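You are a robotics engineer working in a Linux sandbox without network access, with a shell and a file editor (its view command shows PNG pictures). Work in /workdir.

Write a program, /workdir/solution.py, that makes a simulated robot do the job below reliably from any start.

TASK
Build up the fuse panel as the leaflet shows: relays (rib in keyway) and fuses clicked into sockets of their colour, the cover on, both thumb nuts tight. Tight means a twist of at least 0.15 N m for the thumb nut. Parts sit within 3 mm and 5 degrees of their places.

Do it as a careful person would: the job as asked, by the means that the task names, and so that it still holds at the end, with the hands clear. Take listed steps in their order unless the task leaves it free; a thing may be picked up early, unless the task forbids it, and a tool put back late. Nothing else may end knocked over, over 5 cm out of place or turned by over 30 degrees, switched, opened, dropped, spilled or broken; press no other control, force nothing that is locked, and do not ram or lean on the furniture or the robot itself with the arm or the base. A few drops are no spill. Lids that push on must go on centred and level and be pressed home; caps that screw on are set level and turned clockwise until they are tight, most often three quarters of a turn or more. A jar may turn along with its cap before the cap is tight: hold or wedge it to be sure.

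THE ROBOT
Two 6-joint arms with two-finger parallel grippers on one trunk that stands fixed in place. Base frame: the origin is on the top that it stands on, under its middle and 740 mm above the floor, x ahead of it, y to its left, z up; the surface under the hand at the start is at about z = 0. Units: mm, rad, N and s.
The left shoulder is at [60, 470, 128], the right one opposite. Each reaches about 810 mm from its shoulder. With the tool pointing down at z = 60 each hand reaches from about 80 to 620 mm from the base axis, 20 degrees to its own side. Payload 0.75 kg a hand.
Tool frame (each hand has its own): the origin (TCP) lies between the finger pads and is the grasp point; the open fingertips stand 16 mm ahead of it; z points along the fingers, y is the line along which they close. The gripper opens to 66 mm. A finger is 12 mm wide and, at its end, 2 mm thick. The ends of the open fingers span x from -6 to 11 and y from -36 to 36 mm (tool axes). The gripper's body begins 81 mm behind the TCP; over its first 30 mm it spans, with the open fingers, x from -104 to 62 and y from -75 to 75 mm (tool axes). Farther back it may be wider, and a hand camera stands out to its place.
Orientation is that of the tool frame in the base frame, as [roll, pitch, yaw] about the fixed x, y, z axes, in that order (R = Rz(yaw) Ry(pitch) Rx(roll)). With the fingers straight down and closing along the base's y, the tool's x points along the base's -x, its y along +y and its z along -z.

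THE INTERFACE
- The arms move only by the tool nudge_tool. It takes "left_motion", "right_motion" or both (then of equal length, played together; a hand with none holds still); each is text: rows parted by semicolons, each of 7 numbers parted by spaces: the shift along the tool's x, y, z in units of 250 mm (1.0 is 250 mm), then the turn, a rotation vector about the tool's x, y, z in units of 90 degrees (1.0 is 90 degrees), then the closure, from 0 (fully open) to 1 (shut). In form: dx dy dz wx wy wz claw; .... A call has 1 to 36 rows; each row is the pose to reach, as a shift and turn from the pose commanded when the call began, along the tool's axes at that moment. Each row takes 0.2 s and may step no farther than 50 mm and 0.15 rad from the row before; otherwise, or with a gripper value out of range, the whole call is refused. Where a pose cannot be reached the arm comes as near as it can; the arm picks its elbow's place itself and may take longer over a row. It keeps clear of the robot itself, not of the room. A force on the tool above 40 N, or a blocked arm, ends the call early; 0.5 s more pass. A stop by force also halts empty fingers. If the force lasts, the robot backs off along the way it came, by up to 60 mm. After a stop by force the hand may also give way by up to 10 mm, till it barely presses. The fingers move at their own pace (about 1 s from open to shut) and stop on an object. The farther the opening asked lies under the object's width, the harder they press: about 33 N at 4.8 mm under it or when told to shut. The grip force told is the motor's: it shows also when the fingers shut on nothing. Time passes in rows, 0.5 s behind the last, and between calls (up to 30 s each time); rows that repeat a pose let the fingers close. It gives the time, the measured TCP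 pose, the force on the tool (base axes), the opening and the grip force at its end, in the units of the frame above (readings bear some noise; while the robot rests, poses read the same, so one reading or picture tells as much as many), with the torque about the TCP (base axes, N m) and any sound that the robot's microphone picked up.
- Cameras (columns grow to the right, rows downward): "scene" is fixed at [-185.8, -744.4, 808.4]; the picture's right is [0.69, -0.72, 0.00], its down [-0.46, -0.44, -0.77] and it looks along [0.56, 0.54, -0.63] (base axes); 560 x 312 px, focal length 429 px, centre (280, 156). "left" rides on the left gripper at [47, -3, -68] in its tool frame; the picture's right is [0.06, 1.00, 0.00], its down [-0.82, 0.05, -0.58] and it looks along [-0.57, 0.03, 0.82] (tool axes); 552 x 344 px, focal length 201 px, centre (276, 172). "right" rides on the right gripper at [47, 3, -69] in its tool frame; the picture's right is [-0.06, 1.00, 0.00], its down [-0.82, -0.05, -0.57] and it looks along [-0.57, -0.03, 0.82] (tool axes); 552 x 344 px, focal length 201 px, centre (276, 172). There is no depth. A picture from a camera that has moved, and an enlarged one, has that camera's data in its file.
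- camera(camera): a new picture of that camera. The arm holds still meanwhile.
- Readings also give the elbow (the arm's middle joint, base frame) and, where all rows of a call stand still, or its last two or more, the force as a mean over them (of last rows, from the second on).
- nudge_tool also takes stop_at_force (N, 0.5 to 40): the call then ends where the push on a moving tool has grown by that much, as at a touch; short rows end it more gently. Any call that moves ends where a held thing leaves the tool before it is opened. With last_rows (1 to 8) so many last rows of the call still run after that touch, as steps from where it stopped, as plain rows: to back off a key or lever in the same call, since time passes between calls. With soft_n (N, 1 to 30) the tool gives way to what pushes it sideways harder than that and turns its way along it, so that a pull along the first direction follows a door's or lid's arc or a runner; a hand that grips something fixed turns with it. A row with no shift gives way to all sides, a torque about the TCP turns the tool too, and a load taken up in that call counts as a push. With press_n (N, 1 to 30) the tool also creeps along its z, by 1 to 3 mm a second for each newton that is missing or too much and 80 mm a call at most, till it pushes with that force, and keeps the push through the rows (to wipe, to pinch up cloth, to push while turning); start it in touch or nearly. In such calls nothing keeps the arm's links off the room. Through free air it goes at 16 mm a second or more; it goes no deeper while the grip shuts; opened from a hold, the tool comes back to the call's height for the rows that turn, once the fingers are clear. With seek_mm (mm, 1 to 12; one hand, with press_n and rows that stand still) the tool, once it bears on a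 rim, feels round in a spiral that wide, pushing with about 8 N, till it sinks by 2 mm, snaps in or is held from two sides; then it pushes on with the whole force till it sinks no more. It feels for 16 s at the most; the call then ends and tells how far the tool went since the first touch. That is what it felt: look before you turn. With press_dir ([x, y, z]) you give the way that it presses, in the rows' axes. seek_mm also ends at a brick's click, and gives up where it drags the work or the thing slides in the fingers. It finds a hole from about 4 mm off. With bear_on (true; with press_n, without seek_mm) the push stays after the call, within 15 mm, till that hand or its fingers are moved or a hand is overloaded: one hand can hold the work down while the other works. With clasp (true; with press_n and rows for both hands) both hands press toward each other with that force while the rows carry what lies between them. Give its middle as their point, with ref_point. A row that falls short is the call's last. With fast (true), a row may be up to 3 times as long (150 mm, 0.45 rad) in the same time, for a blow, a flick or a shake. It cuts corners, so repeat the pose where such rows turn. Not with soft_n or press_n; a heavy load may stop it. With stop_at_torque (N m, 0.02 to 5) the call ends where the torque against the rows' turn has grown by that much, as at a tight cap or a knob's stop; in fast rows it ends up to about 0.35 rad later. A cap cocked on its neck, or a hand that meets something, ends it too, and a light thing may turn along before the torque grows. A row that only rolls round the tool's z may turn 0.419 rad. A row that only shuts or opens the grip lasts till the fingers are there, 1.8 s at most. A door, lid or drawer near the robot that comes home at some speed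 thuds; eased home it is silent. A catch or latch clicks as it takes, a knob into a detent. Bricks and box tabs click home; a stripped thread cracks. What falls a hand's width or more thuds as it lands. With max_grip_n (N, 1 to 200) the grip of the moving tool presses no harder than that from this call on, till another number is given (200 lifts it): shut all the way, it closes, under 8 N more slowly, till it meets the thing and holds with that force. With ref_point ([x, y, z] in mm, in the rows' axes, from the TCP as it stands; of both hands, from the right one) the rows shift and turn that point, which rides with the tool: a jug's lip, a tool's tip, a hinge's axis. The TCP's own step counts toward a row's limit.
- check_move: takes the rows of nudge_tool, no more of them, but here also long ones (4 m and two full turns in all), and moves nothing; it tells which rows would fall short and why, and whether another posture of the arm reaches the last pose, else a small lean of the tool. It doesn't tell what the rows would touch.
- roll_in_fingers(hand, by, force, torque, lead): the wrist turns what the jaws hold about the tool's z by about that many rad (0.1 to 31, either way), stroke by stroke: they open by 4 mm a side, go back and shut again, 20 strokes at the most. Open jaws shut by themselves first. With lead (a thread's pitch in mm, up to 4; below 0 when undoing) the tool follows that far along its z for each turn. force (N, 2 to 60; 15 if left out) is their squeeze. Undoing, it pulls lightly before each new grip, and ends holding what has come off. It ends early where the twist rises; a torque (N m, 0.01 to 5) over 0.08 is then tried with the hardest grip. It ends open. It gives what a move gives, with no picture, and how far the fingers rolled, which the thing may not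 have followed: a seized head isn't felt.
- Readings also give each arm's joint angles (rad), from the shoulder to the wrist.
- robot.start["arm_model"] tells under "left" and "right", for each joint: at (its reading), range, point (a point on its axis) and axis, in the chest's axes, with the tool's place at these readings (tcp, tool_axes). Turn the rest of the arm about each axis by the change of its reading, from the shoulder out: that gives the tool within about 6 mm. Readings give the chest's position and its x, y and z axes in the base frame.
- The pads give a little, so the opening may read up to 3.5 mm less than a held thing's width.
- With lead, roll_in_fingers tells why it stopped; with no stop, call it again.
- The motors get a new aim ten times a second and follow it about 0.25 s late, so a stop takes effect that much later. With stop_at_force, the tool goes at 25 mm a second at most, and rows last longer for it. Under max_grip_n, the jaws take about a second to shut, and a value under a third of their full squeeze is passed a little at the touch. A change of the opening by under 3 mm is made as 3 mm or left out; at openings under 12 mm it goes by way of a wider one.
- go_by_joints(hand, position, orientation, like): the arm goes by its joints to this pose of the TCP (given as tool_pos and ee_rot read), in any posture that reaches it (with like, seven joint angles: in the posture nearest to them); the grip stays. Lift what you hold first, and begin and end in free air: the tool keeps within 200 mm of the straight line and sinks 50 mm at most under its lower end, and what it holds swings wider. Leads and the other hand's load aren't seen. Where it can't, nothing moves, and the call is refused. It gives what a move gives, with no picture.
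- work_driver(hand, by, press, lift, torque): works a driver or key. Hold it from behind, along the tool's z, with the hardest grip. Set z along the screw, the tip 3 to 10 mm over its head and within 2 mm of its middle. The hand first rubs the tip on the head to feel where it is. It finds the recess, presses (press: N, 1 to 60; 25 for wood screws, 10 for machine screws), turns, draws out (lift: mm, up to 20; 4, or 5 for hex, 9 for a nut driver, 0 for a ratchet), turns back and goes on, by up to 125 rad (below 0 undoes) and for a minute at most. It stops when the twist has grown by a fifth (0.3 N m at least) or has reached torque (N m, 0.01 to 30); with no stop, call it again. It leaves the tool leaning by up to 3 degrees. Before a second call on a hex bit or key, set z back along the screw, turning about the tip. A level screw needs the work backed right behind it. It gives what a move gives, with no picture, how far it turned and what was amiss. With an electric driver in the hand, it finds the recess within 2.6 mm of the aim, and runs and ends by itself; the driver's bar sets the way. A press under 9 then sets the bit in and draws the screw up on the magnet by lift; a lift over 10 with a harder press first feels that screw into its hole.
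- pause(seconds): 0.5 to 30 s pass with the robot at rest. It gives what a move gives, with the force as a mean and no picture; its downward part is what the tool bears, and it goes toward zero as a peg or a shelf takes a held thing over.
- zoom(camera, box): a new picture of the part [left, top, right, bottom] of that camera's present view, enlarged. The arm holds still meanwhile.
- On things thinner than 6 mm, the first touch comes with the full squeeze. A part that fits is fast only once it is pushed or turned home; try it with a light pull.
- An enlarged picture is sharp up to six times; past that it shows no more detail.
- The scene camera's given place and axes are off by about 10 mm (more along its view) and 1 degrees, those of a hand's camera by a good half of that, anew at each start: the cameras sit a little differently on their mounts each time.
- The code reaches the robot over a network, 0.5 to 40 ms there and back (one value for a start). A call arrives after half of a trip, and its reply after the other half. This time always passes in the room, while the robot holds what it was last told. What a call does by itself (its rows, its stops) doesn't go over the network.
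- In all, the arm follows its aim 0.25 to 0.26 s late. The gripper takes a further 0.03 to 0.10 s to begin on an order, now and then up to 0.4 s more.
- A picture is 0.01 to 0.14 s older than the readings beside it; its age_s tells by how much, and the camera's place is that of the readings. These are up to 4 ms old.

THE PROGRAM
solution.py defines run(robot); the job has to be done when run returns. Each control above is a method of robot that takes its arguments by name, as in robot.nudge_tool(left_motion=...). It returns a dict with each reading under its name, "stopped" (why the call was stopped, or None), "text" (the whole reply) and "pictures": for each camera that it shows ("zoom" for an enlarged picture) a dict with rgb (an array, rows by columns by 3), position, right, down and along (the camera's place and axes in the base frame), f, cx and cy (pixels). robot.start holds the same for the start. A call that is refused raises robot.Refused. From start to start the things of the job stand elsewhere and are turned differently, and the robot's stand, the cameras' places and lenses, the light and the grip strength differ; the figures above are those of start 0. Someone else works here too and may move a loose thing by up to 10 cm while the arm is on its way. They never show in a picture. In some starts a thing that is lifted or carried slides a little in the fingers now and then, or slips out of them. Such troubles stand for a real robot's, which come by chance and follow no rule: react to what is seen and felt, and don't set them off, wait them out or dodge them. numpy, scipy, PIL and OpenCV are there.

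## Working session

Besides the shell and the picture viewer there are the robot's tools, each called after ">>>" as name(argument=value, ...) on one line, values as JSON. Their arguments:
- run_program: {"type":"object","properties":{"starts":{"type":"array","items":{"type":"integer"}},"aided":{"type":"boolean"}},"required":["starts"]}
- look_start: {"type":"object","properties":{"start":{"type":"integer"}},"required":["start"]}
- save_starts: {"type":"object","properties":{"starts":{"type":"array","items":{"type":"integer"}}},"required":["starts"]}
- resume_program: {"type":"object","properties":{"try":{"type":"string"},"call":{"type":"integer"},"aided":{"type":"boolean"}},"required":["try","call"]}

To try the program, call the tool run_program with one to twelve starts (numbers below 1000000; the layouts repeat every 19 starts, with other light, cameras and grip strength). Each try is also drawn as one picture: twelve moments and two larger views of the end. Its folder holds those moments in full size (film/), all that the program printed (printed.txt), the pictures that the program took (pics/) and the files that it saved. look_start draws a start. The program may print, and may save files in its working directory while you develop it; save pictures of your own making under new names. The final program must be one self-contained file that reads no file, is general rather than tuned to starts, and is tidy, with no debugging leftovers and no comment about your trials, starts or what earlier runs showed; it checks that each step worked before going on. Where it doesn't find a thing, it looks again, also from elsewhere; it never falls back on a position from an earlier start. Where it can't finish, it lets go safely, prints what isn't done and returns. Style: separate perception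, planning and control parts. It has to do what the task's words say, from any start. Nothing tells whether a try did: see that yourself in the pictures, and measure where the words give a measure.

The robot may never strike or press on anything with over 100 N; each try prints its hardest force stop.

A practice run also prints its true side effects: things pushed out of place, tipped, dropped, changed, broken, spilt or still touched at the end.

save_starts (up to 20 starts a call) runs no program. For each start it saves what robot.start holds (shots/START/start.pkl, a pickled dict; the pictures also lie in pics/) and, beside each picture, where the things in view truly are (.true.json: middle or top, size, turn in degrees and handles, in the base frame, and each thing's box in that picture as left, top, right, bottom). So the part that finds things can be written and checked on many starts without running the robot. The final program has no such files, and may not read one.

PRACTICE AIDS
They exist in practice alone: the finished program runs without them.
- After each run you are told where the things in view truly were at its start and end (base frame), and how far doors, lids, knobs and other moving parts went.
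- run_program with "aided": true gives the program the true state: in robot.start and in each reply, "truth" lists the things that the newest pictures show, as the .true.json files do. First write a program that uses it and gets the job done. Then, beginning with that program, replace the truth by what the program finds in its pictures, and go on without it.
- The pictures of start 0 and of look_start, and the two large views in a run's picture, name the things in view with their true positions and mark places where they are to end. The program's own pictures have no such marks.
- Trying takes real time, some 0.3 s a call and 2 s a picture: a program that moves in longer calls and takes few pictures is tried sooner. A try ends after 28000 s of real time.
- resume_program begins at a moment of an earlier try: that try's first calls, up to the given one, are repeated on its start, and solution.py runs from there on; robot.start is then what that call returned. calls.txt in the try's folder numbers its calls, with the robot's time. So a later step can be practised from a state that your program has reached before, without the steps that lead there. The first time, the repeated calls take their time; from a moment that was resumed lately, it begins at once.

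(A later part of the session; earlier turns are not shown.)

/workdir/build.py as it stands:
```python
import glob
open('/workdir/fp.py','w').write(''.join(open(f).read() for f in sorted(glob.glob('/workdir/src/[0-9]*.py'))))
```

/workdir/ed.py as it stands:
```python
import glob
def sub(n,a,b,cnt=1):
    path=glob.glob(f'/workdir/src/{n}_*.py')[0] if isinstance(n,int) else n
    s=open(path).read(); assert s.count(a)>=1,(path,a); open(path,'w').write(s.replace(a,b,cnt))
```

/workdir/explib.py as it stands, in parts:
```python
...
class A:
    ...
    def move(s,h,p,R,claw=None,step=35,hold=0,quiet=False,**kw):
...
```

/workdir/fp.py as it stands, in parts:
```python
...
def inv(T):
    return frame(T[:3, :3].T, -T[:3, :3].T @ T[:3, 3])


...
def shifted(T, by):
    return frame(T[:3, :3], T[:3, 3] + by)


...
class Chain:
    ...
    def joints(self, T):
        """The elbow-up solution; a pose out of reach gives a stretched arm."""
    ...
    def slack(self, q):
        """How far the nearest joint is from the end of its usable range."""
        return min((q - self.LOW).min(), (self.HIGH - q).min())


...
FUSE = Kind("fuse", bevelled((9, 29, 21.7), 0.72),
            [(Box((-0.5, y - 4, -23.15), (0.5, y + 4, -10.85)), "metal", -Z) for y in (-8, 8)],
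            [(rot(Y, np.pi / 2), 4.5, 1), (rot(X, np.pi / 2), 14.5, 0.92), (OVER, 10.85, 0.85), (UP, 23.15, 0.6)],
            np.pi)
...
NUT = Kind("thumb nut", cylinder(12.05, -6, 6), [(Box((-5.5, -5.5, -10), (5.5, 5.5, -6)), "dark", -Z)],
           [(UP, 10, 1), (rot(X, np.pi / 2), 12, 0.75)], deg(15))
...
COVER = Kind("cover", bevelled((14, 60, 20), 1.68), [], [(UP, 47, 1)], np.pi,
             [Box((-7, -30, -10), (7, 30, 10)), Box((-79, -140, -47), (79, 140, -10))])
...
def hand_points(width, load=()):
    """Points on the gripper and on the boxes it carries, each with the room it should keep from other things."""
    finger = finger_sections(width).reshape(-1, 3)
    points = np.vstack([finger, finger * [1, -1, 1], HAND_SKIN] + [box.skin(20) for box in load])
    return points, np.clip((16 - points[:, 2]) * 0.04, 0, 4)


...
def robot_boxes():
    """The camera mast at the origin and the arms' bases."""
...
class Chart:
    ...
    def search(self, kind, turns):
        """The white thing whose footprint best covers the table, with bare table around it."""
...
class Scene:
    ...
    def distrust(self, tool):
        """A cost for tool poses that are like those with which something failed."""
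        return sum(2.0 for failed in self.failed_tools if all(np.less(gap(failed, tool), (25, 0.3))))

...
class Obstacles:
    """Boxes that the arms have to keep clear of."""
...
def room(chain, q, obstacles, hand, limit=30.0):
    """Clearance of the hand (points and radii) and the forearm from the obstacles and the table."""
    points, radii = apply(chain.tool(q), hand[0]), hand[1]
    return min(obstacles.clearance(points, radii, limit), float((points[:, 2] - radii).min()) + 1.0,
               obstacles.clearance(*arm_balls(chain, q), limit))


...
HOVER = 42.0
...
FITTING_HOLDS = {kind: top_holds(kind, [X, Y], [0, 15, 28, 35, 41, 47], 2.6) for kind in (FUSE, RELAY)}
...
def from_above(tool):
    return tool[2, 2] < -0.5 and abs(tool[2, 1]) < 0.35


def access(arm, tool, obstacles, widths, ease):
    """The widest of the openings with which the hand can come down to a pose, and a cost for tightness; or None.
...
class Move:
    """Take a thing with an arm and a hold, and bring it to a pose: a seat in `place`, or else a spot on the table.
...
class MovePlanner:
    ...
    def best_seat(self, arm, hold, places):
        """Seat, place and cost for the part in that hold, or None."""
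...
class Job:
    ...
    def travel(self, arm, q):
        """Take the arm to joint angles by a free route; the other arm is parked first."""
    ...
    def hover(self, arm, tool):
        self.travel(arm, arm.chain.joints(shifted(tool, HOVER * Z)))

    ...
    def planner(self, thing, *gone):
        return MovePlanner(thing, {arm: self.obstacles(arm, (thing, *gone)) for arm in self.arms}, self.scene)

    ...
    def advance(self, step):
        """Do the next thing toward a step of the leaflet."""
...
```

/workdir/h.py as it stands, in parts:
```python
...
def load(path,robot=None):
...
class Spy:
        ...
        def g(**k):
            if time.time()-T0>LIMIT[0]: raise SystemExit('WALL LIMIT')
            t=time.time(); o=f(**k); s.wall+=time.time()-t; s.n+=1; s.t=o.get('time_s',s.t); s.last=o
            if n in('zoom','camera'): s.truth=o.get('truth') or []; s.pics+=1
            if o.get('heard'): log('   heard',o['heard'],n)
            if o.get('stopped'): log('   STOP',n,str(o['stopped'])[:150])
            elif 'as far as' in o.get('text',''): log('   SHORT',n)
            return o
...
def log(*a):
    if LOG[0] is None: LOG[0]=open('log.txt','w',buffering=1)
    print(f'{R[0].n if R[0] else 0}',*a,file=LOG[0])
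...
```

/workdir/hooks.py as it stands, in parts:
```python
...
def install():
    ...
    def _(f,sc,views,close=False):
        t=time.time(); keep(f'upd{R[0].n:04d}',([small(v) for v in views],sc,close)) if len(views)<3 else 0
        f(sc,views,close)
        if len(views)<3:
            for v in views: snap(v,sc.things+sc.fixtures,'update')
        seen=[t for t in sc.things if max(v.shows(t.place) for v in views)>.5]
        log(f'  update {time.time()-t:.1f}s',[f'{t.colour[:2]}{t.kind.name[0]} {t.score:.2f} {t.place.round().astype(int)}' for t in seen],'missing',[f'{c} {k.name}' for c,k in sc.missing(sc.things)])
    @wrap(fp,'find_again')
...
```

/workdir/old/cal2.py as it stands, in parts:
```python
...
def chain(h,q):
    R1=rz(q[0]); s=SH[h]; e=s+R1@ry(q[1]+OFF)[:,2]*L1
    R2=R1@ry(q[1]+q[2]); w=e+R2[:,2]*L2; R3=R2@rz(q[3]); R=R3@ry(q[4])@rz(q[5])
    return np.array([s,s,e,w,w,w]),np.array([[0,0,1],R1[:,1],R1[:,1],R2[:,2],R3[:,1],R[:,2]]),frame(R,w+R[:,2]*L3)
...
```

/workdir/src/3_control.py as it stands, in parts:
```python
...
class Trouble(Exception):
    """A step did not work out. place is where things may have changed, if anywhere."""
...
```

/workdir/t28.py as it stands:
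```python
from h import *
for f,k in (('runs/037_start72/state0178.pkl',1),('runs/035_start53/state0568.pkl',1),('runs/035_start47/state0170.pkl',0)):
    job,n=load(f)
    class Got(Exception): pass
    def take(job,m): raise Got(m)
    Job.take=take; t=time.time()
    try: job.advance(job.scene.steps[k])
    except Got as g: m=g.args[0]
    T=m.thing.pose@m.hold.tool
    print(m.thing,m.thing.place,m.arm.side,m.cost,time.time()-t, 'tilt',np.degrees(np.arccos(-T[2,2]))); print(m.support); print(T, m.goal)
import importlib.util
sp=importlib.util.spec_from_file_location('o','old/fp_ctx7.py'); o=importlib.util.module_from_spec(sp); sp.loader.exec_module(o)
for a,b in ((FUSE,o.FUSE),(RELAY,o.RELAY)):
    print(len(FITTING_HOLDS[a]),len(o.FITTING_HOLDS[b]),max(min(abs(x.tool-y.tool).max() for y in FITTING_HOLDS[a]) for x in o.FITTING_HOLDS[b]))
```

View /workdir/tmp/g.png

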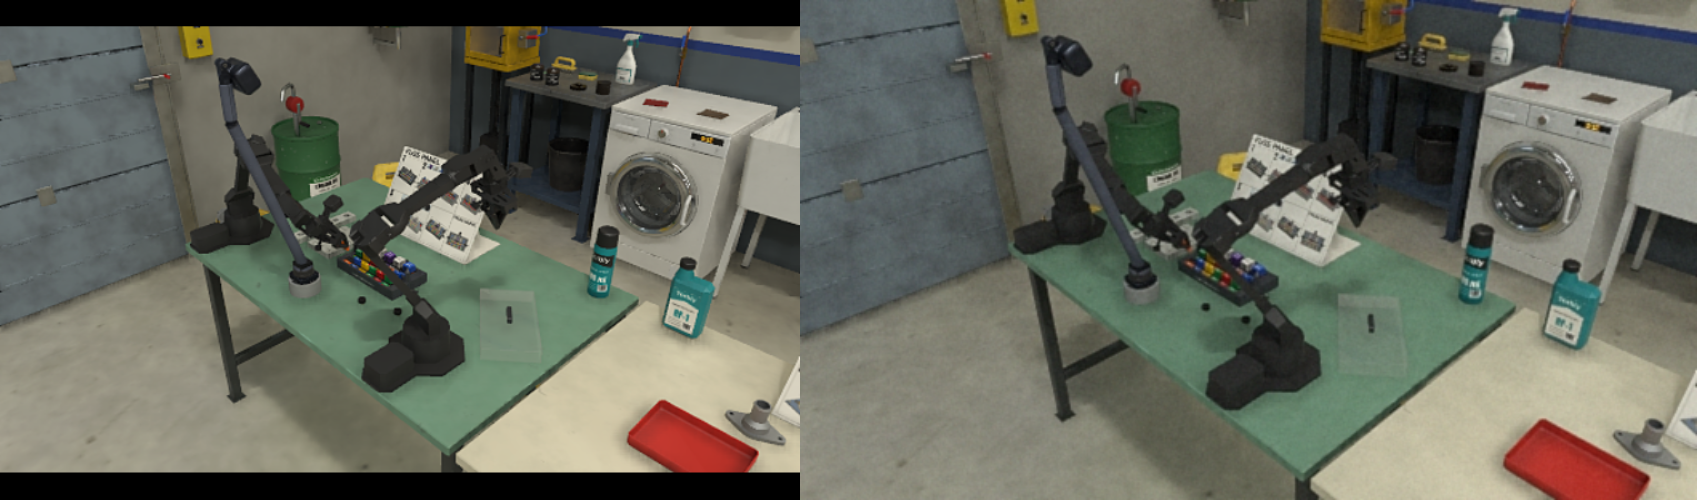

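```bash
cd /workdir; cat > tmp/e.py <<'EOF'
from ed import sub
sub(7,'''HOVER = 42.0
''','''HOVER = 42.0
RUN_UP = -18 * X  # a seat is approached from this side
''')
sub(7,'''        """Seat, place and cost for the part in that hold, or None."""
        seats = []
        for place in places:
            for seat in place.seats(self.scene.panel):
                found = access(arm, shifted(seat, place.started * Z) @ hold.tool, self.obstacles[arm], [hold.width + 3], 0.1)
                if found:
                    seats.append((seat, place, found[1] + 1 + hold.tool[2, 2]))
''','''        """Seat, place and cost for the part in that hold, or None. A cramped run-up or an earlier failure costs more."""
        seats, obstacles = [], self.obstacles[arm]
        for place in places:
            for seat in place.seats(self.scene.panel):
                tool = seat @ hold.tool
                if found := access(arm, shifted(tool, place.started * Z), obstacles, [hold.width + 3], 0.1):
                    run_up = arm.chain.joints(shifted(tool, RUN_UP + HOVER * Z))
                    cramped = -room(arm.chain, run_up, obstacles, hand_points(found[0]), 0.0) / 4
                    seats.append((seat, place, found[1] + 1 + hold.tool[2, 2] + cramped + self.scene.distrust(tool)))
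''')
sub(8,'''        self.hover(arm, shifted(seat, 20 * Z * (arm.load.kind is COVER) - 18 * X) @ inv(arm.load.pose))
''','''        self.hover(arm, shifted(seat, RUN_UP + 20 * Z * (arm.load.kind is COVER)) @ inv(arm.load.pose))
''')
sub(8,'''        {COVER: self.put_cover_on, NUT: self.screw_on}.get(thing.kind, self.insert)(move)
''','''        try:
            {COVER: self.put_cover_on, NUT: self.screw_on}.get(thing.kind, self.insert)(move)
        except Trouble:
            if move.arm.load:
                self.scene.failed_tools.append(move.goal @ move.hold.tool)
            raise
''')
EOF
PYTHONPATH=. python3 tmp/e.py; python3 build.py; awk 'length>125{print FILENAME":"FNR": "$0}' src/*.py
grep -n "row 3" runs/036_start71/log.txt | grep take | cut -c1-150; grep -n "row 3" runs/035_start67/log.txt | grep take | cut -c1-150; for d in runs/03[56]_start*; do echo -n "$d "; done
```

```text
398:934  take green fuse [ 390. -260.    4.] right cost 0.6 open 43 tilt 49 -> green fuse in row 3, place 3 from the right
433:997  take blue fuse [  90. -100.    4.] right cost 0.7 open 43 tilt 49 -> blue fuse in row 3, place 5 from the right
467:1068  take green fuse [  90. -100.    4.] right cost 0.7 open 43 tilt 49 -> green fuse in row 3, place 1 from the right
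503:1134  take orange fuse [  90. -100.    4.] right cost 0.9 open 43 tilt 43 -> orange fuse in row 3, place 6 from the right
538:1201  take yellow fuse [  90. -100.    4.] right cost 0.9 open 43 tilt 49 -> yellow fuse in row 3, place 4 from the right
571:1267  take red fuse [  90. -100.    4.] right cost 0.9 open 43 tilt 49 -> red fuse in row 3, place 2 from the right
376:894  take green fuse [  90. -100.    4.] right cost 0.6 open 43 tilt 49 -> green fuse in row 3, place 3 from the right
410:959  take red fuse [  90. -100.    4.] right cost 0.9 open 43 tilt 49 -> red fuse in row 3, place 2 from the right
443:1018  take orange fuse [  90. -100.    4.] right cost 1.0 open 43 tilt 43 -> orange fuse in row 3, place 6 from the right
479:1088  take green fuse [  90. -100.    4.] right cost 0.9 open 43 tilt 49 -> green fuse in row 3, place 1 from the right
514:1165  take blue fuse [  90. -100.    4.] right cost 0.9 open 43 tilt 49 -> blue fuse in row 3, place 5 from the right
548:1231  take yellow fuse [  90. -100.    4.] right cost 0.9 open 43 tilt 49 -> yellow fuse in row 3, place 4 from the right
runs/035_start47 runs/035_start53 runs/035_start57 runs/035_start59 runs/035_start62 runs/035_start64 runs/035_start67 runs/035_start68 runs/036_start70 runs/036_start71 runs/036_start73 runs/036_start74 runs/036_start75 runs/036_start79 runs/036_start82 runs/036_start88 
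```

```bash
cd /workdir; export OMP_NUM_THREADS=1 OPENBLAS_NUM_THREADS=1; cat > t29.py <<'EOF'
from h import *
import glob,re
class Got(Exception): pass
def take(job,m): raise Got(m)
Job.take=take
for d in ('036_start71','035_start67','036_start70'):
    calls=[int(l.split()[0]) for l in open(f'runs/{d}/log.txt') if ' take ' in l]
    old=[l.strip() for l in open(f'runs/{d}/log.txt') if ' take ' in l]
    for c,o in list(zip(calls,old))[::3]+list(zip(calls,old))[-3:]:
        try: job,n=load(f'runs/{d}/state{c:04d}.pkl')
        except FileNotFoundError: continue
        step=next(s for s in job.scene.steps if not all(p.fast for p in s)); t=time.time()
        try: job.advance(step); print('no take')
        except Got as g:
            m=g.args[0]; print(o[:120],'\n    now',m.thing,m.arm.side,round(m.cost,1),m.place or m.goal[:3,3].round(),f'{time.time()-t:.1f}s')
        except Exception as e: print(o[:60],'EXC',repr(e)[:80])
# the mast case
job,n=load('runs/036_start71/state1134.pkl'); pl=job.planner(job.scene.things[0]); place=job.scene.steps[2][5]
for arm in job.arms:
    for hold in FITTING_HOLDS[FUSE]:
        s=pl.best_seat(arm,hold,[place])
        if s and hold.tool[2,2]>-0.8 and abs(hold.axis[1]): T=s[0]@hold.tool; print(arm.side,T[:3,2].round(2),round(s[2],2))
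EOF
python3 t29.py
```

```text
181  take blue relay [498. 229.  14.] left cost 2.7 open 50 tilt 38 -> [370.  40.  14.] 
    now blue relay left 2.7 [370.  40.  14.] 3.8s
263  take blue relay [ 390. -260.   14.] right cost 0.7 open 45 tilt 49 -> blue relay in row 1, place 1 from the right 
    now blue relay right 0.7 blue relay in row 1, place 1 from the right 0.6s
329  take white relay [370.  40.  14.] right cost 0.7 open 45 tilt 49 -> white relay in row 1, place 2 from the right 
    now white relay right 0.7 white relay in row 1, place 2 from the right 0.5s
402  take purple relay [90. 80. 14.] right cost 0.6 open 45 tilt 0 -> [ 390. -260.   14.] 
    now purple relay right 0.6 [ 390. -260.   14.] 2.8s
484  take white relay [253.  62.  14.] right cost 2.8 open 50 tilt 0 -> [ 310. -300.   14.] 
    now white relay right 2.8 [ 310. -300.   14.] 2.1s
573  take yellow fuse [ 73. 191.   5.] right cost 0.7 open 43 tilt 49 -> yellow fuse in row 2, place 3 from the right 
    now yellow fuse right 0.7 yellow fuse in row 2, place 3 from the right 1.1s
718  take blue fuse [379. 206.   5.] left cost 0.9 open 43 tilt 0 -> [370.   0.   4.] 
    now blue fuse left 0.9 [370.   0.   4.] 3.0s
804  take yellow fuse [370.   0.   4.] right cost 1.0 open 43 tilt 43 -> yellow fuse in row 2, place 5 from the right 
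    now yellow fuse right 1.0 yellow fuse in row 2, place 5 from the right 0.3s
916  take green fuse [ 378. -106.    4.] right cost 0.5 open 43 tilt 0 -> [ 390. -260.    4.] 
    now green fuse right 0.5 [ 390. -260.    4.] 3.2s
997  take blue fuse [  90. -100.    4.] right cost 0.7 open 43 tilt 49 -> blue fuse in row 3, place 5 from the right 
    now blue fuse right 0.7 blue fuse in row 3, place 5 from the right 0.3s
1117  take orange fuse [ 333. -183.    4.] right cost 1.1 open 43 tilt 20 -> [  90. -100.    4.] 
    now orange fuse right 1.2 [  90. -100.    4.] 2.9s
1201  take yellow fuse [  90. -100.    4.] right cost 0.9 open 43 tilt 49 -> yellow fuse in row 3, place 4 from the righ 
    now yellow fuse right 0.9 yellow fuse in row 3, place 4 from the right 0.1s
1321  take dark cover [ 303. -561.   47.] right cost 0.4 open 28 tilt 0 -> cover 
    now dark cover right 0.4 cover 0.1s
1321  take dark cover [ 303. -561.   47.] right cost 0.4 open 28 tilt 0 -> cover 
    now dark cover right 0.4 cover 0.1s
1354  take dark thumb nut [  87. -180.   10.] right cost 0.4 open 38 tilt 0 -> right thumb nut 
    now dark thumb nut right 0.4 right thumb nut 2.6s
1415  take dark thumb nut [ 125. -296.   10.] right cost 1.1 open 38 tilt 0 -> left thumb nut 
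    now dark thumb nut right 1.1 left thumb nut 0.9s
182  take blue relay [368. 183.  14.] left cost 2.3 open 45 tilt 20 -> [370.  60.  14.] 
    now blue relay left 2.3 [370.  60.  14.] 3.2s
264  take purple relay [ 110. -120.   14.] right cost 0.7 open 45 tilt 49 -> purple relay in row 1, place 3 from the rig 
    now purple relay right 0.7 purple relay in row 1, place 3 from the right 0.7s
379  take blue relay [ 84. -31.  14.] right cost 2.0 open 45 tilt 20 -> [ 290. -300.   14.] 
    now blue relay right 2.0 [ 290. -300.   14.] 2.6s
467  take white relay [ 90. 200.  14.] right cost 0.8 open 45 tilt 49 -> white relay in row 1, place 4 from the right 
    now white relay right 0.8 white relay in row 1, place 4 from the right 0.1s
615  take red fuse [ 85. 118.   5.] left cost 1.0 open 43 tilt 43 -> red fuse in row 2, place 4 from the right 
    now red fuse left 1.0 red fuse in row 2, place 4 from the right 1.4s
685  take yellow fuse [  90. -100.    4.] right cost 0.9 open 43 tilt 43 -> yellow fuse in row 2, place 5 from the right 
    now yellow fuse right 0.9 yellow fuse in row 2, place 5 from the right 1.0s
808  take orange fuse [443. 176.   5.] left cost 0.7 open 43 tilt 0 -> [  90. -100.    4.] 
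    now orange fuse left 0.7 [  90. -100.    4.] 2.0s
894  take green fuse [  90. -100.    4.] right cost 0.6 open 43 tilt 49 -> green fuse in row 3, place 3 from the right 
    now green fuse right 0.6 green fuse in row 3, place 3 from the right 1.0s
999  take orange fuse [373. -56.   4.] right cost 1.3 open 43 tilt 0 -> [  90. -100.    4.] 
    now orange fuse right 1.3 [  90. -100.    4.] 3.2s
1088  take green fuse [  90. -100.    4.] right cost 0.9 open 43 tilt 49 -> green fuse in row 3, place 1 from the right 
    now green fuse right 0.9 green fuse in row 3, place 1 from the right 0.5s
1213  take yellow fuse [92. 45.  4.] right cost 1.8 open 48 tilt 0 -> [  90. -100.    4.] 
    now yellow fuse right 1.8 [  90. -100.    4.] 3.5s
1314  take dark thumb nut [ 351. -205.   10.] right cost 0.4 open 38 tilt 0 -> right thumb nut 
    now dark thumb nut right 0.4 right thumb nut 1.2s
1277  take dark cover [ 414. -495.   47.] right cost 0.3 open 28 tilt 0 -> cover 
    now dark cover right 0.3 cover 0.1s
1314  take dark thumb nut [ 351. -205.   10.] right cost 0.4 open 38 tilt 0 -> right thumb nut 
    now dark thumb nut right 0.4 right thumb nut 1.1s
1375  take dark thumb nut [  86. -197.   10.] right cost 0.4 open 38 tilt 0 -> left thumb nut 
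    now dark thumb nut right 0.4 left thumb nut 0.8s
170  take white relay [459. 409.  14.] left cost 1.3 open 45 tilt 0 -> [ 90. 100.  14.] 
    now white relay left 1.3 [ 90. 100.  14.] 2.1s
262  take purple relay [444. 440.  14.] left cost 1.3 open 45 tilt 38 -> [ 130. -200.   14.] 
    now purple relay left 1.3 [ 130. -200.   14.] 2.0s
351  take blue relay [ 130. -200.   14.] right cost 0.8 open 45 tilt 43 -> blue relay in row 1, place 5 from the right 
    now blue relay right 0.8 blue relay in row 1, place 5 from the right 0.3s
473  take blue relay [209. 422.  14.] left cost 2.3 open 45 tilt 20 -> [410.  40.  14.] 
    now blue relay left 2.3 [410.  40.  14.] 1.1s
588  take green fuse [281. 439.   5.] left cost 0.8 open 43 tilt 43 -> green fuse in row 2, place 6 from the right 
    now green fuse left 0.8 green fuse in row 2, place 6 from the right 1.4s
702  take blue fuse [133. -41.   5.] right cost 0.8 open 43 tilt 0 -> [ 130. -200.    4.] 
    now blue fuse right 0.8 [ 130. -200.    4.] 3.3s
786  take red fuse [130. 100.   4.] left cost 0.9 open 43 tilt 49 -> red fuse in row 2, place 4 from the right 
    now red fuse left 0.9 red fuse in row 2, place 4 from the right 0.4s
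900  take green fuse [ 18. 258.   5.] left cost 0.7 open 43 tilt 43 -> green fuse in row 3, place 3 from the right 
    now green fuse left 0.7 green fuse in row 3, place 3 from the right 0.7s
1017  take red fuse [429. 127.   5.] left cost 1.0 open 43 tilt 20 -> [130. 100.   4.] 
    now red fuse left 1.0 [130. 100.   4.] 3.9s
1101  take green fuse [410.  40.   4.] right cost 1.3 open 43 tilt 43 -> green fuse in row 3, place 1 from the right 
    now green fuse right 1.3 green fuse in row 3, place 1 from the right 0.4s
1206  take yellow fuse [130. 100.   4.] left cost 0.9 open 43 tilt 49 -> yellow fuse in row 3, place 4 from the right 
    now yellow fuse left 0.9 yellow fuse in row 3, place 4 from the right 0.0s
1391  take dark cover [ 447. -464.   47.] right cost 0.3 open 28 tilt 0 -> cover 
    now dark cover right 0.3 cover 0.1s
1391  take dark cover [ 447. -464.   47.] right cost 0.3 open 28 tilt 0 -> cover 
    now dark cover right 0.3 cover 0.1s
1433  take dark thumb nut [ 394. -165.   10.] right cost 0.3 open 38 tilt 0 -> right thumb nut 
    now dark thumb nut right 0.3 right thumb nut 1.3s
1487  take dark thumb nut [ 111. -107.   10.] left cost 0.5 open 38 tilt 0 -> left thumb nut 
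    now dark thumb nut left 0.5 left thumb nut 1.0s
left [ 0.66  0.01 -0.75] 0.6
left [-0.73 -0.01 -0.68] 0.81
left [ 0.66  0.01 -0.75] 0.6
left [-0.73 -0.01 -0.68] 0.81
right [ 0.66  0.01 -0.75] 0.59
right [-0.73 -0.01 -0.68] 0.81
right [ 0.66  0.01 -0.75] 0.59
right [-0.73 -0.01 -0.68] 0.81
```

```bash
cd /workdir; export OMP_NUM_THREADS=1 OPENBLAS_NUM_THREADS=1; cat > t30.py <<'EOF'
from h import *
job,n=load('runs/036_start71/state1134.pkl'); pl=job.planner(job.scene.things[0]); place=job.scene.steps[2][5]
body=Obstacles(robot_boxes())
for arm in job.arms:
    print(arm.side,np.degrees(arm.offsets).round(1))
    for hold in FITTING_HOLDS[FUSE]:
      for seat in place.seats(job.scene.panel):
        T=seat@hold.tool
        if T[0,2]>0.5:
            q=arm.chain.joints(shifted(T,RUN_UP+HOVER*Z)); h=hand_points(29)
            if arm.chain.slack(q)>0: print(T[:3,2].round(2),T[:3,0].round(1),'true',round(room(arm.chain,q,body,h),1),'read',round(room(arm.chain,q-arm.offsets,body,h),1),arm.chain.tool(q-arm.offsets)[:3,2:].T.round(2).tolist())
EOF
python3 t30.py; grep -B2 -A2 SHORT runs/033_start6/log.txt runs/035_start64/log.txt | cut -c1-160; grep SHORT runs/035_start47/log.txt | head -30 | tr '\n' ' '
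```

```text
left [ 1.5 -0.2  0.  -1.6  0.7 -2.8]
[ 0.57  0.01 -0.82] [0.8 0.  0.6] true -20.8 read -27.0 [[0.59, -0.02, -0.8], [142.51, -12.57, 101.66]]
[ 0.57  0.01 -0.82] [-0.8 -0.  -0.6] true 30.0 read 24.9 [[0.59, -0.02, -0.8], [147.63, -12.57, 105.24]]
[ 0.66  0.01 -0.75] [0.8 0.  0.7] true -29.8 read -27.7 [[0.67, -0.02, -0.74], [141.21, -12.9, 100.61]]
[ 0.66  0.01 -0.75] [-0.8 -0.  -0.7] true 16.4 read 3.6 [[0.67, -0.02, -0.74], [145.93, -12.9, 104.71]]
[ 0.73  0.01 -0.68] [0.7 0.  0.7] true -30.0 read -28.7 [[0.75, -0.03, -0.67], [140.09, -13.19, 99.38]]
[ 0.73  0.01 -0.68] [-0.7 -0.  -0.7] true -4.1 read -16.9 [[0.75, -0.03, -0.67], [144.36, -13.2, 103.96]]
[ 0.57  0.01 -0.82] [0.8 0.  0.6] true -20.8 read -27.0 [[0.59, -0.02, -0.8], [142.51, -12.57, 101.66]]
[ 0.57  0.01 -0.82] [-0.8 -0.  -0.6] true 30.0 read 24.9 [[0.59, -0.02, -0.8], [147.63, -12.57, 105.24]]
[ 0.66  0.01 -0.75] [0.8 0.  0.7] true -29.8 read -27.7 [[0.67, -0.02, -0.74], [141.21, -12.9, 100.61]]
[ 0.66  0.01 -0.75] [-0.8 -0.  -0.7] true 16.4 read 3.6 [[0.67, -0.02, -0.74], [145.93, -12.9, 104.71]]
[ 0.73  0.01 -0.68] [0.7 0.  0.7] true -30.0 read -28.7 [[0.75, -0.03, -0.67], [140.09, -13.19, 99.38]]
[ 0.73  0.01 -0.68] [-0.7 -0.  -0.7] true -4.1 read -16.9 [[0.75, -0.03, -0.67], [144.36, -13.2, 103.96]]
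right [ 0.   0.5 -0.2  0.9 -2.6  1.1]
[ 0.57  0.01 -0.82] [0.8 0.  0.6] true -20.8 read -18.1 [[0.59, -0.03, -0.8], [156.03, -15.53, 106.47]]
[ 0.57  0.01 -0.82] [-0.8 -0.  -0.6] true 30.0 read 30.0 [[0.59, -0.03, -0.8], [161.01, -15.54, 109.95]]
[ 0.66  0.01 -0.75] [0.8 0.  0.7] true -29.8 read -25.0 [[0.68, -0.02, -0.73], [155.4, -15.06, 106.03]]
[ 0.66  0.01 -0.75] [-0.8 -0.  -0.7] true 16.4 read 17.5 [[0.68, -0.02, -0.74], [159.99, -15.1, 110.02]]
[ 0.73  0.01 -0.68] [0.7 0.  0.7] true -30.0 read -25.3 [[0.75, -0.02, -0.66], [154.76, -14.57, 105.5]]
[ 0.73  0.01 -0.68] [-0.7 -0.  -0.7] true -4.1 read -2.9 [[0.75, -0.02, -0.66], [158.91, -14.62, 109.95]]
[ 0.57  0.01 -0.82] [0.8 0.  0.6] true -20.8 read -18.1 [[0.59, -0.03, -0.8], [156.03, -15.53, 106.47]]
[ 0.57  0.01 -0.82] [-0.8 -0.  -0.6] true 30.0 read 30.0 [[0.59, -0.03, -0.8], [161.01, -15.54, 109.95]]
[ 0.66  0.01 -0.75] [0.8 0.  0.7] true -29.8 read -25.0 [[0.68, -0.02, -0.73], [155.4, -15.06, 106.03]]
[ 0.66  0.01 -0.75] [-0.8 -0.  -0.7] true 16.4 read 17.5 [[0.68, -0.02, -0.74], [159.99, -15.1, 110.02]]
[ 0.73  0.01 -0.68] [0.7 0.  0.7] true -30.0 read -25.3 [[0.75, -0.02, -0.66], [154.76, -14.57, 105.5]]
[ 0.73  0.01 -0.68] [-0.7 -0.  -0.7] true -4.1 read -2.9 [[0.75, -0.02, -0.66], [158.91, -14.62, 109.95]]
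runs/033_start6/log.txt-691 == advance sim 948 wall 786
runs/033_start6/log.txt-691  take orange fuse [427.  82.   5.] right cost 1.9 open 43 tilt 43 -> orange fuse in row 2, place 2 from the right
runs/033_start6/log.txt:693    SHORT nudge_tool
runs/033_start6/log.txt-699   hover 0.16 dz -0.1 [0.1 0.6 2.1] [-0.1  0.   0. ]
runs/033_start6/log.txt-700    settle x0 [-1.  -0.4  0.1] F [1.  0.8 2.3]
--
runs/035_start64/log.txt-456   width 29.7
runs/035_start64/log.txt-459    settle x0 [0.8 0.5 0.9] F [-0.8 -1.9  1.8]
runs/035_start64/log.txt:460    SHORT nudge_tool
runs/035_start64/log.txt-462 == advance sim 594 wall 451
runs/035_start64/log.txt-462  take blue relay [ 130. -160.   14.] right cost 1.7 open 45 tilt 49 -> blue relay in row 1, place 1 from the right
907    SHORT nudge_tool 908    SHORT nudge_tool 909    SHORT nudge_tool 910    SHORT nudge_tool 911    SHORT nudge_tool 912    SHORT nudge_tool 913    SHORT nudge_tool 914    SHORT nudge_tool 915    SHORT nudge_tool 916    SHORT nudge_tool 917    SHORT nudge_tool 918    SHORT nudge_tool 919    SHORT nudge_tool 930    SHORT nudge_tool 931    SHORT nudge_tool 932    SHORT nudge_tool 933    SHORT nudge_tool 934    SHORT nudge_tool 935    SHORT nudge_tool 936    SHORT nudge_tool 937    SHORT nudge_tool 938    SHORT nudge_tool 939    SHORT nudge_tool 940    SHORT nudge_tool 941    SHORT nudge_tool 942    SHORT nudge_tool 
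```

```bash
cd /workdir; cat > tmp/e.py <<'EOF'
from ed import sub
sub(7,'''        """Seat, place and cost for the part in that hold, or None. A cramped run-up or an earlier failure costs more."""
        seats, obstacles = [], self.obstacles[arm]
        for place in places:
            for seat in place.seats(self.scene.panel):
                tool = seat @ hold.tool
                if found := access(arm, shifted(tool, place.started * Z), obstacles, [hold.width + 3], 0.1):
                    run_up = arm.chain.joints(shifted(tool, RUN_UP + HOVER * Z))
                    cramped = -room(arm.chain, run_up, obstacles, hand_points(found[0]), 0.0) / 4
                    seats.append((seat, place, found[1] + 1 + hold.tool[2, 2] + cramped + self.scene.distrust(tool)))
''','''        """Seat, place and cost for the part in that hold, or None."""
        seats = []
        for place in places:
            for seat in place.seats(self.scene.panel):
                tool = seat @ hold.tool
                if found := access(arm, shifted(tool, place.started * Z), self.obstacles[arm], [hold.width + 3], 0.1):
                    cramped = into_body(arm, shifted(tool, RUN_UP + HOVER * Z), found[0]) / 4
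                    seats.append((seat, place, found[1] + 1 + hold.tool[2, 2] + cramped + self.scene.distrust(tool)))
''')
sub(6,'''def route(chain''','''BODY = Obstacles(robot_boxes())


def into_body(arm, tool, width):
    """How far the arm at a pose reaches into the margin around the robot's body, which goes by the joints as read."""
    return -room(arm.chain, arm.chain.joints(tool) - arm.offsets, BODY, hand_points(width), 0.0)


def route(chain''')
sub(7,'''        return Move(self.thing, arm, hold, found[0], found[1] + hold.cost + max(0, tool[2, 2] + 0.65) * 8)

    def takes(self, holds):
        """The ways to take the thing where it lies, best first; those like a failed one come last."""
        moves = [move for arm in self.obstacles for hold in holds if (move := self.take(self.thing.pose, arm, hold, 0.0))]
        for move in moves:
            move.cost += self.scene.distrust(self.thing.pose @ move.hold.tool)
''','''        cost = found[1] + hold.cost + max(0, tool[2, 2] + 0.65) * 8 + self.scene.distrust(tool)
        return Move(self.thing, arm, hold, found[0], cost)

    def takes(self, holds):
        """The ways to take the thing where it lies, best first."""
        moves = [move for arm in self.obstacles for hold in holds if (move := self.take(self.thing.pose, arm, hold, 0.0))]
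''')
sub(7,'''            if from_above(shifted(tool, Z)) and access(arm, shifted(tool, 2 * Z), obstacles, [arm.width + 12], 0.1):
                return pose''','''            if from_above(tool) and not scene.distrust(tool):
                if access(arm, shifted(tool, 2 * Z), obstacles, [arm.width + 12], 0.1):
                    return pose''')
sub(8,'''        try:
            {COVER: self.put_cover_on, NUT: self.screw_on}.get(thing.kind, self.insert)(move)
        except Trouble:
            if move.arm.load:
                self.scene.failed_tools.append(move.goal @ move.hold.tool)
            raise
''','''        {COVER: self.put_cover_on, NUT: self.screw_on}.get(thing.kind, self.insert)(move)
''')
sub(8,'''    def hover(self, arm, tool):
        self.travel(arm, arm.chain.joints(shifted(tool, HOVER * Z)))
''','''    def hover(self, arm, tool):
        """Go to above a pose, and remember it if the arm cannot get there."""
        try:
            self.travel(arm, arm.chain.joints(shifted(tool, HOVER * Z)))
        except Blocked:
            self.scene.failed_tools.append(tool)
            raise
''')
sub(8,'raise Trouble("no free way for the arm")','raise Blocked("there is no free way for the arm")')
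sub(8,'raise Trouble("the arm was held up")','raise Blocked("the arm was held up")')
sub(8,'''            self.troubles += 0.5
        raise Trouble(f"the {arm.load} does not go''','''            self.troubles += 0.5
        self.scene.failed_tools.append(seat @ inv(arm.load.pose))
        raise Trouble(f"the {arm.load} does not go''')
sub(3,'''class Arm:''','''class Blocked(Trouble):
    """The arm could not get to where it was sent."""


class Arm:''')
EOF
PYTHONPATH=. python3 tmp/e.py; python3 build.py; awk 'length>125{print FILENAME":"FNR": "$0}' src/*.py; export OMP_NUM_THREADS=1 OPENBLAS_NUM_THREADS=1; python3 t29.py > tmp/t29.txt; python3 - <<'EOF'
import re
L=open('/workdir/tmp/t29.txt').read().splitlines()
for a,b in zip(L,L[1:]):
    if b.startswith('    now'):
        side,cost=re.search(r'(left|right) cost ([\d.]+)',a).groups(); s2,c2=re.search(r'(left|right) ([\d.]+)',b).groups()
        if side!=s2 or abs(float(cost)-float(c2))>.15: print(a,'\n',b)
print([l for l in L if 'EXC' in l]); print('\n'.join(L[-9:]))
EOF
python3 t28.py | grep -v "^ \|^\["
```

```text
[]
    now dark thumb nut left 0.5 left thumb nut 1.0s
left [ 0.66  0.01 -0.75] 0.6
left [-0.73 -0.01 -0.68] 0.81
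left [ 0.66  0.01 -0.75] 0.6
left [-0.73 -0.01 -0.68] 0.81
right [ 0.66  0.01 -0.75] 0.59
right [-0.73 -0.01 -0.68] 0.81
right [ 0.66  0.01 -0.75] 0.59
right [-0.73 -0.01 -0.68] 0.81
green fuse [248.17 143.98  31.84] left 4.815562950429187 14.035325288772583 tilt 47.00624093564865
green fuse [248.18 143.32  31.84] left 4.964513460753812 13.515732765197754 tilt 40.00351289629175
purple relay [429.45 307.99  33.47] left 0.3956008240297676 6.511204481124878 tilt 15.033318186244509
None
44 44 0.0
44 44 0.0
```

```bash
cd /workdir && ls && python3 build.py && cmp solution.py old/fp_ctx9a.py; diff <(cat old/fp_ctx9a.py) fp.py | head -200; wc -l fp.py; df -h . | tail -1
```

```text
__pycache__
build.py
cfg.py
conv.py
dev.py
devlog.py
ed.py
ends.py
ends2.py
ev.py
exp1.py
exp2.py
exp3.py
exp4.py
exp5.py
exp6.py
explib.py
fp.py
grid.py
h.py
hf.py
hooks.py
kin.py
old
pics
pv.py
rect.py
runs
sh.py
shots
solution.py
src
start0
t1.py
t10.py
t11.py
t12.py
t13.py
t14.py
t15.py
t16.py
t17.py
t18.py
t19.py
t2.py
t20.py
t21.py
t22.py
t23.py
t24.py
t25.py
t26.py
t27.py
t28.py
t29.py
t3.py
t30.py
t4.py
t5.py
t6.py
t6b.py
t7.py
t8.py
t9.py
tmp
vis0.py
x1.py
x2.py
361a362,365
> class Blocked(Trouble):
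>     """The arm could not get to where it was sent."""
> 
> 
1604a1609,1616
> BODY = Obstacles(robot_boxes())
> 
> 
> def into_body(arm, tool, width):
>     """How far the arm at a pose reaches into the margin around the robot's body, which goes by the joints as read."""
>     return -room(arm.chain, arm.chain.joints(tool) - arm.offsets, BODY, hand_points(width), 0.0)
> 
> 
1711a1724
> RUN_UP = -18 * X  # a seat is approached from this side
1833c1846,1847
<         return Move(self.thing, arm, hold, found[0], found[1] + hold.cost + max(0, tool[2, 2] + 0.65) * 8)
---
>         cost = found[1] + hold.cost + max(0, tool[2, 2] + 0.65) * 8 + self.scene.distrust(tool)
>         return Move(self.thing, arm, hold, found[0], cost)
1836c1850
<         """The ways to take the thing where it lies, best first; those like a failed one come last."""
---
>         """The ways to take the thing where it lies, best first."""
1838,1839d1851
<         for move in moves:
<             move.cost += self.scene.distrust(self.thing.pose @ move.hold.tool)
1847,1849c1859,1862
<                 found = access(arm, shifted(seat, place.started * Z) @ hold.tool, self.obstacles[arm], [hold.width + 3], 0.1)
<                 if found:
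<                     seats.append((seat, place, found[1] + 1 + hold.tool[2, 2]))
---
>                 tool = seat @ hold.tool
>                 if found := access(arm, shifted(tool, place.started * Z), self.obstacles[arm], [hold.width + 3], 0.1):
>                     cramped = into_body(arm, shifted(tool, RUN_UP + HOVER * Z), found[0]) / 4
>                     seats.append((seat, place, found[1] + 1 + hold.tool[2, 2] + cramped + self.scene.distrust(tool)))
1964,1965c1977,1979
<             if from_above(shifted(tool, Z)) and access(arm, shifted(tool, 2 * Z), obstacles, [arm.width + 12], 0.1):
<                 return pose
---
>             if from_above(tool) and not scene.distrust(tool):
>                 if access(arm, shifted(tool, 2 * Z), obstacles, [arm.width + 12], 0.1):
>                     return pose
2009c2023
<                 raise Trouble("no free way for the arm")
---
>                 raise Blocked("there is no free way for the arm")
2013c2027
<         raise Trouble("the arm was held up")
---
>         raise Blocked("the arm was held up")
2016c2030,2035
<         self.travel(arm, arm.chain.joints(shifted(tool, HOVER * Z)))
---
>         """Go to above a pose, and remember it if the arm cannot get there."""
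>         try:
>             self.travel(arm, arm.chain.joints(shifted(tool, HOVER * Z)))
>         except Blocked:
>             self.scene.failed_tools.append(tool)
>             raise
2261c2280
<         self.hover(arm, shifted(seat, 20 * Z * (arm.load.kind is COVER) - 18 * X) @ inv(arm.load.pose))
---
>         self.hover(arm, shifted(seat, RUN_UP + 20 * Z * (arm.load.kind is COVER)) @ inv(arm.load.pose))
2265a2285
>         self.scene.failed_tools.append(seat @ inv(arm.load.pose))
2448 fp.py
/dev/vda        252G   26G   56G  32% /
```

```bash
cd /workdir && cp fp.py solution.py && cp fp.py old/fp_ctx10a.py && python3 -c "import solution; print('ok')" && rm -rf runs/04[0-2]*/pics; ls runs | tail -12
```

```text
ok
039_start72
040_start72
041_start72
042_start103
042_start104
042_start105
042_start106
042_start107
042_start108
042_start109
042_start110
043_start109
```

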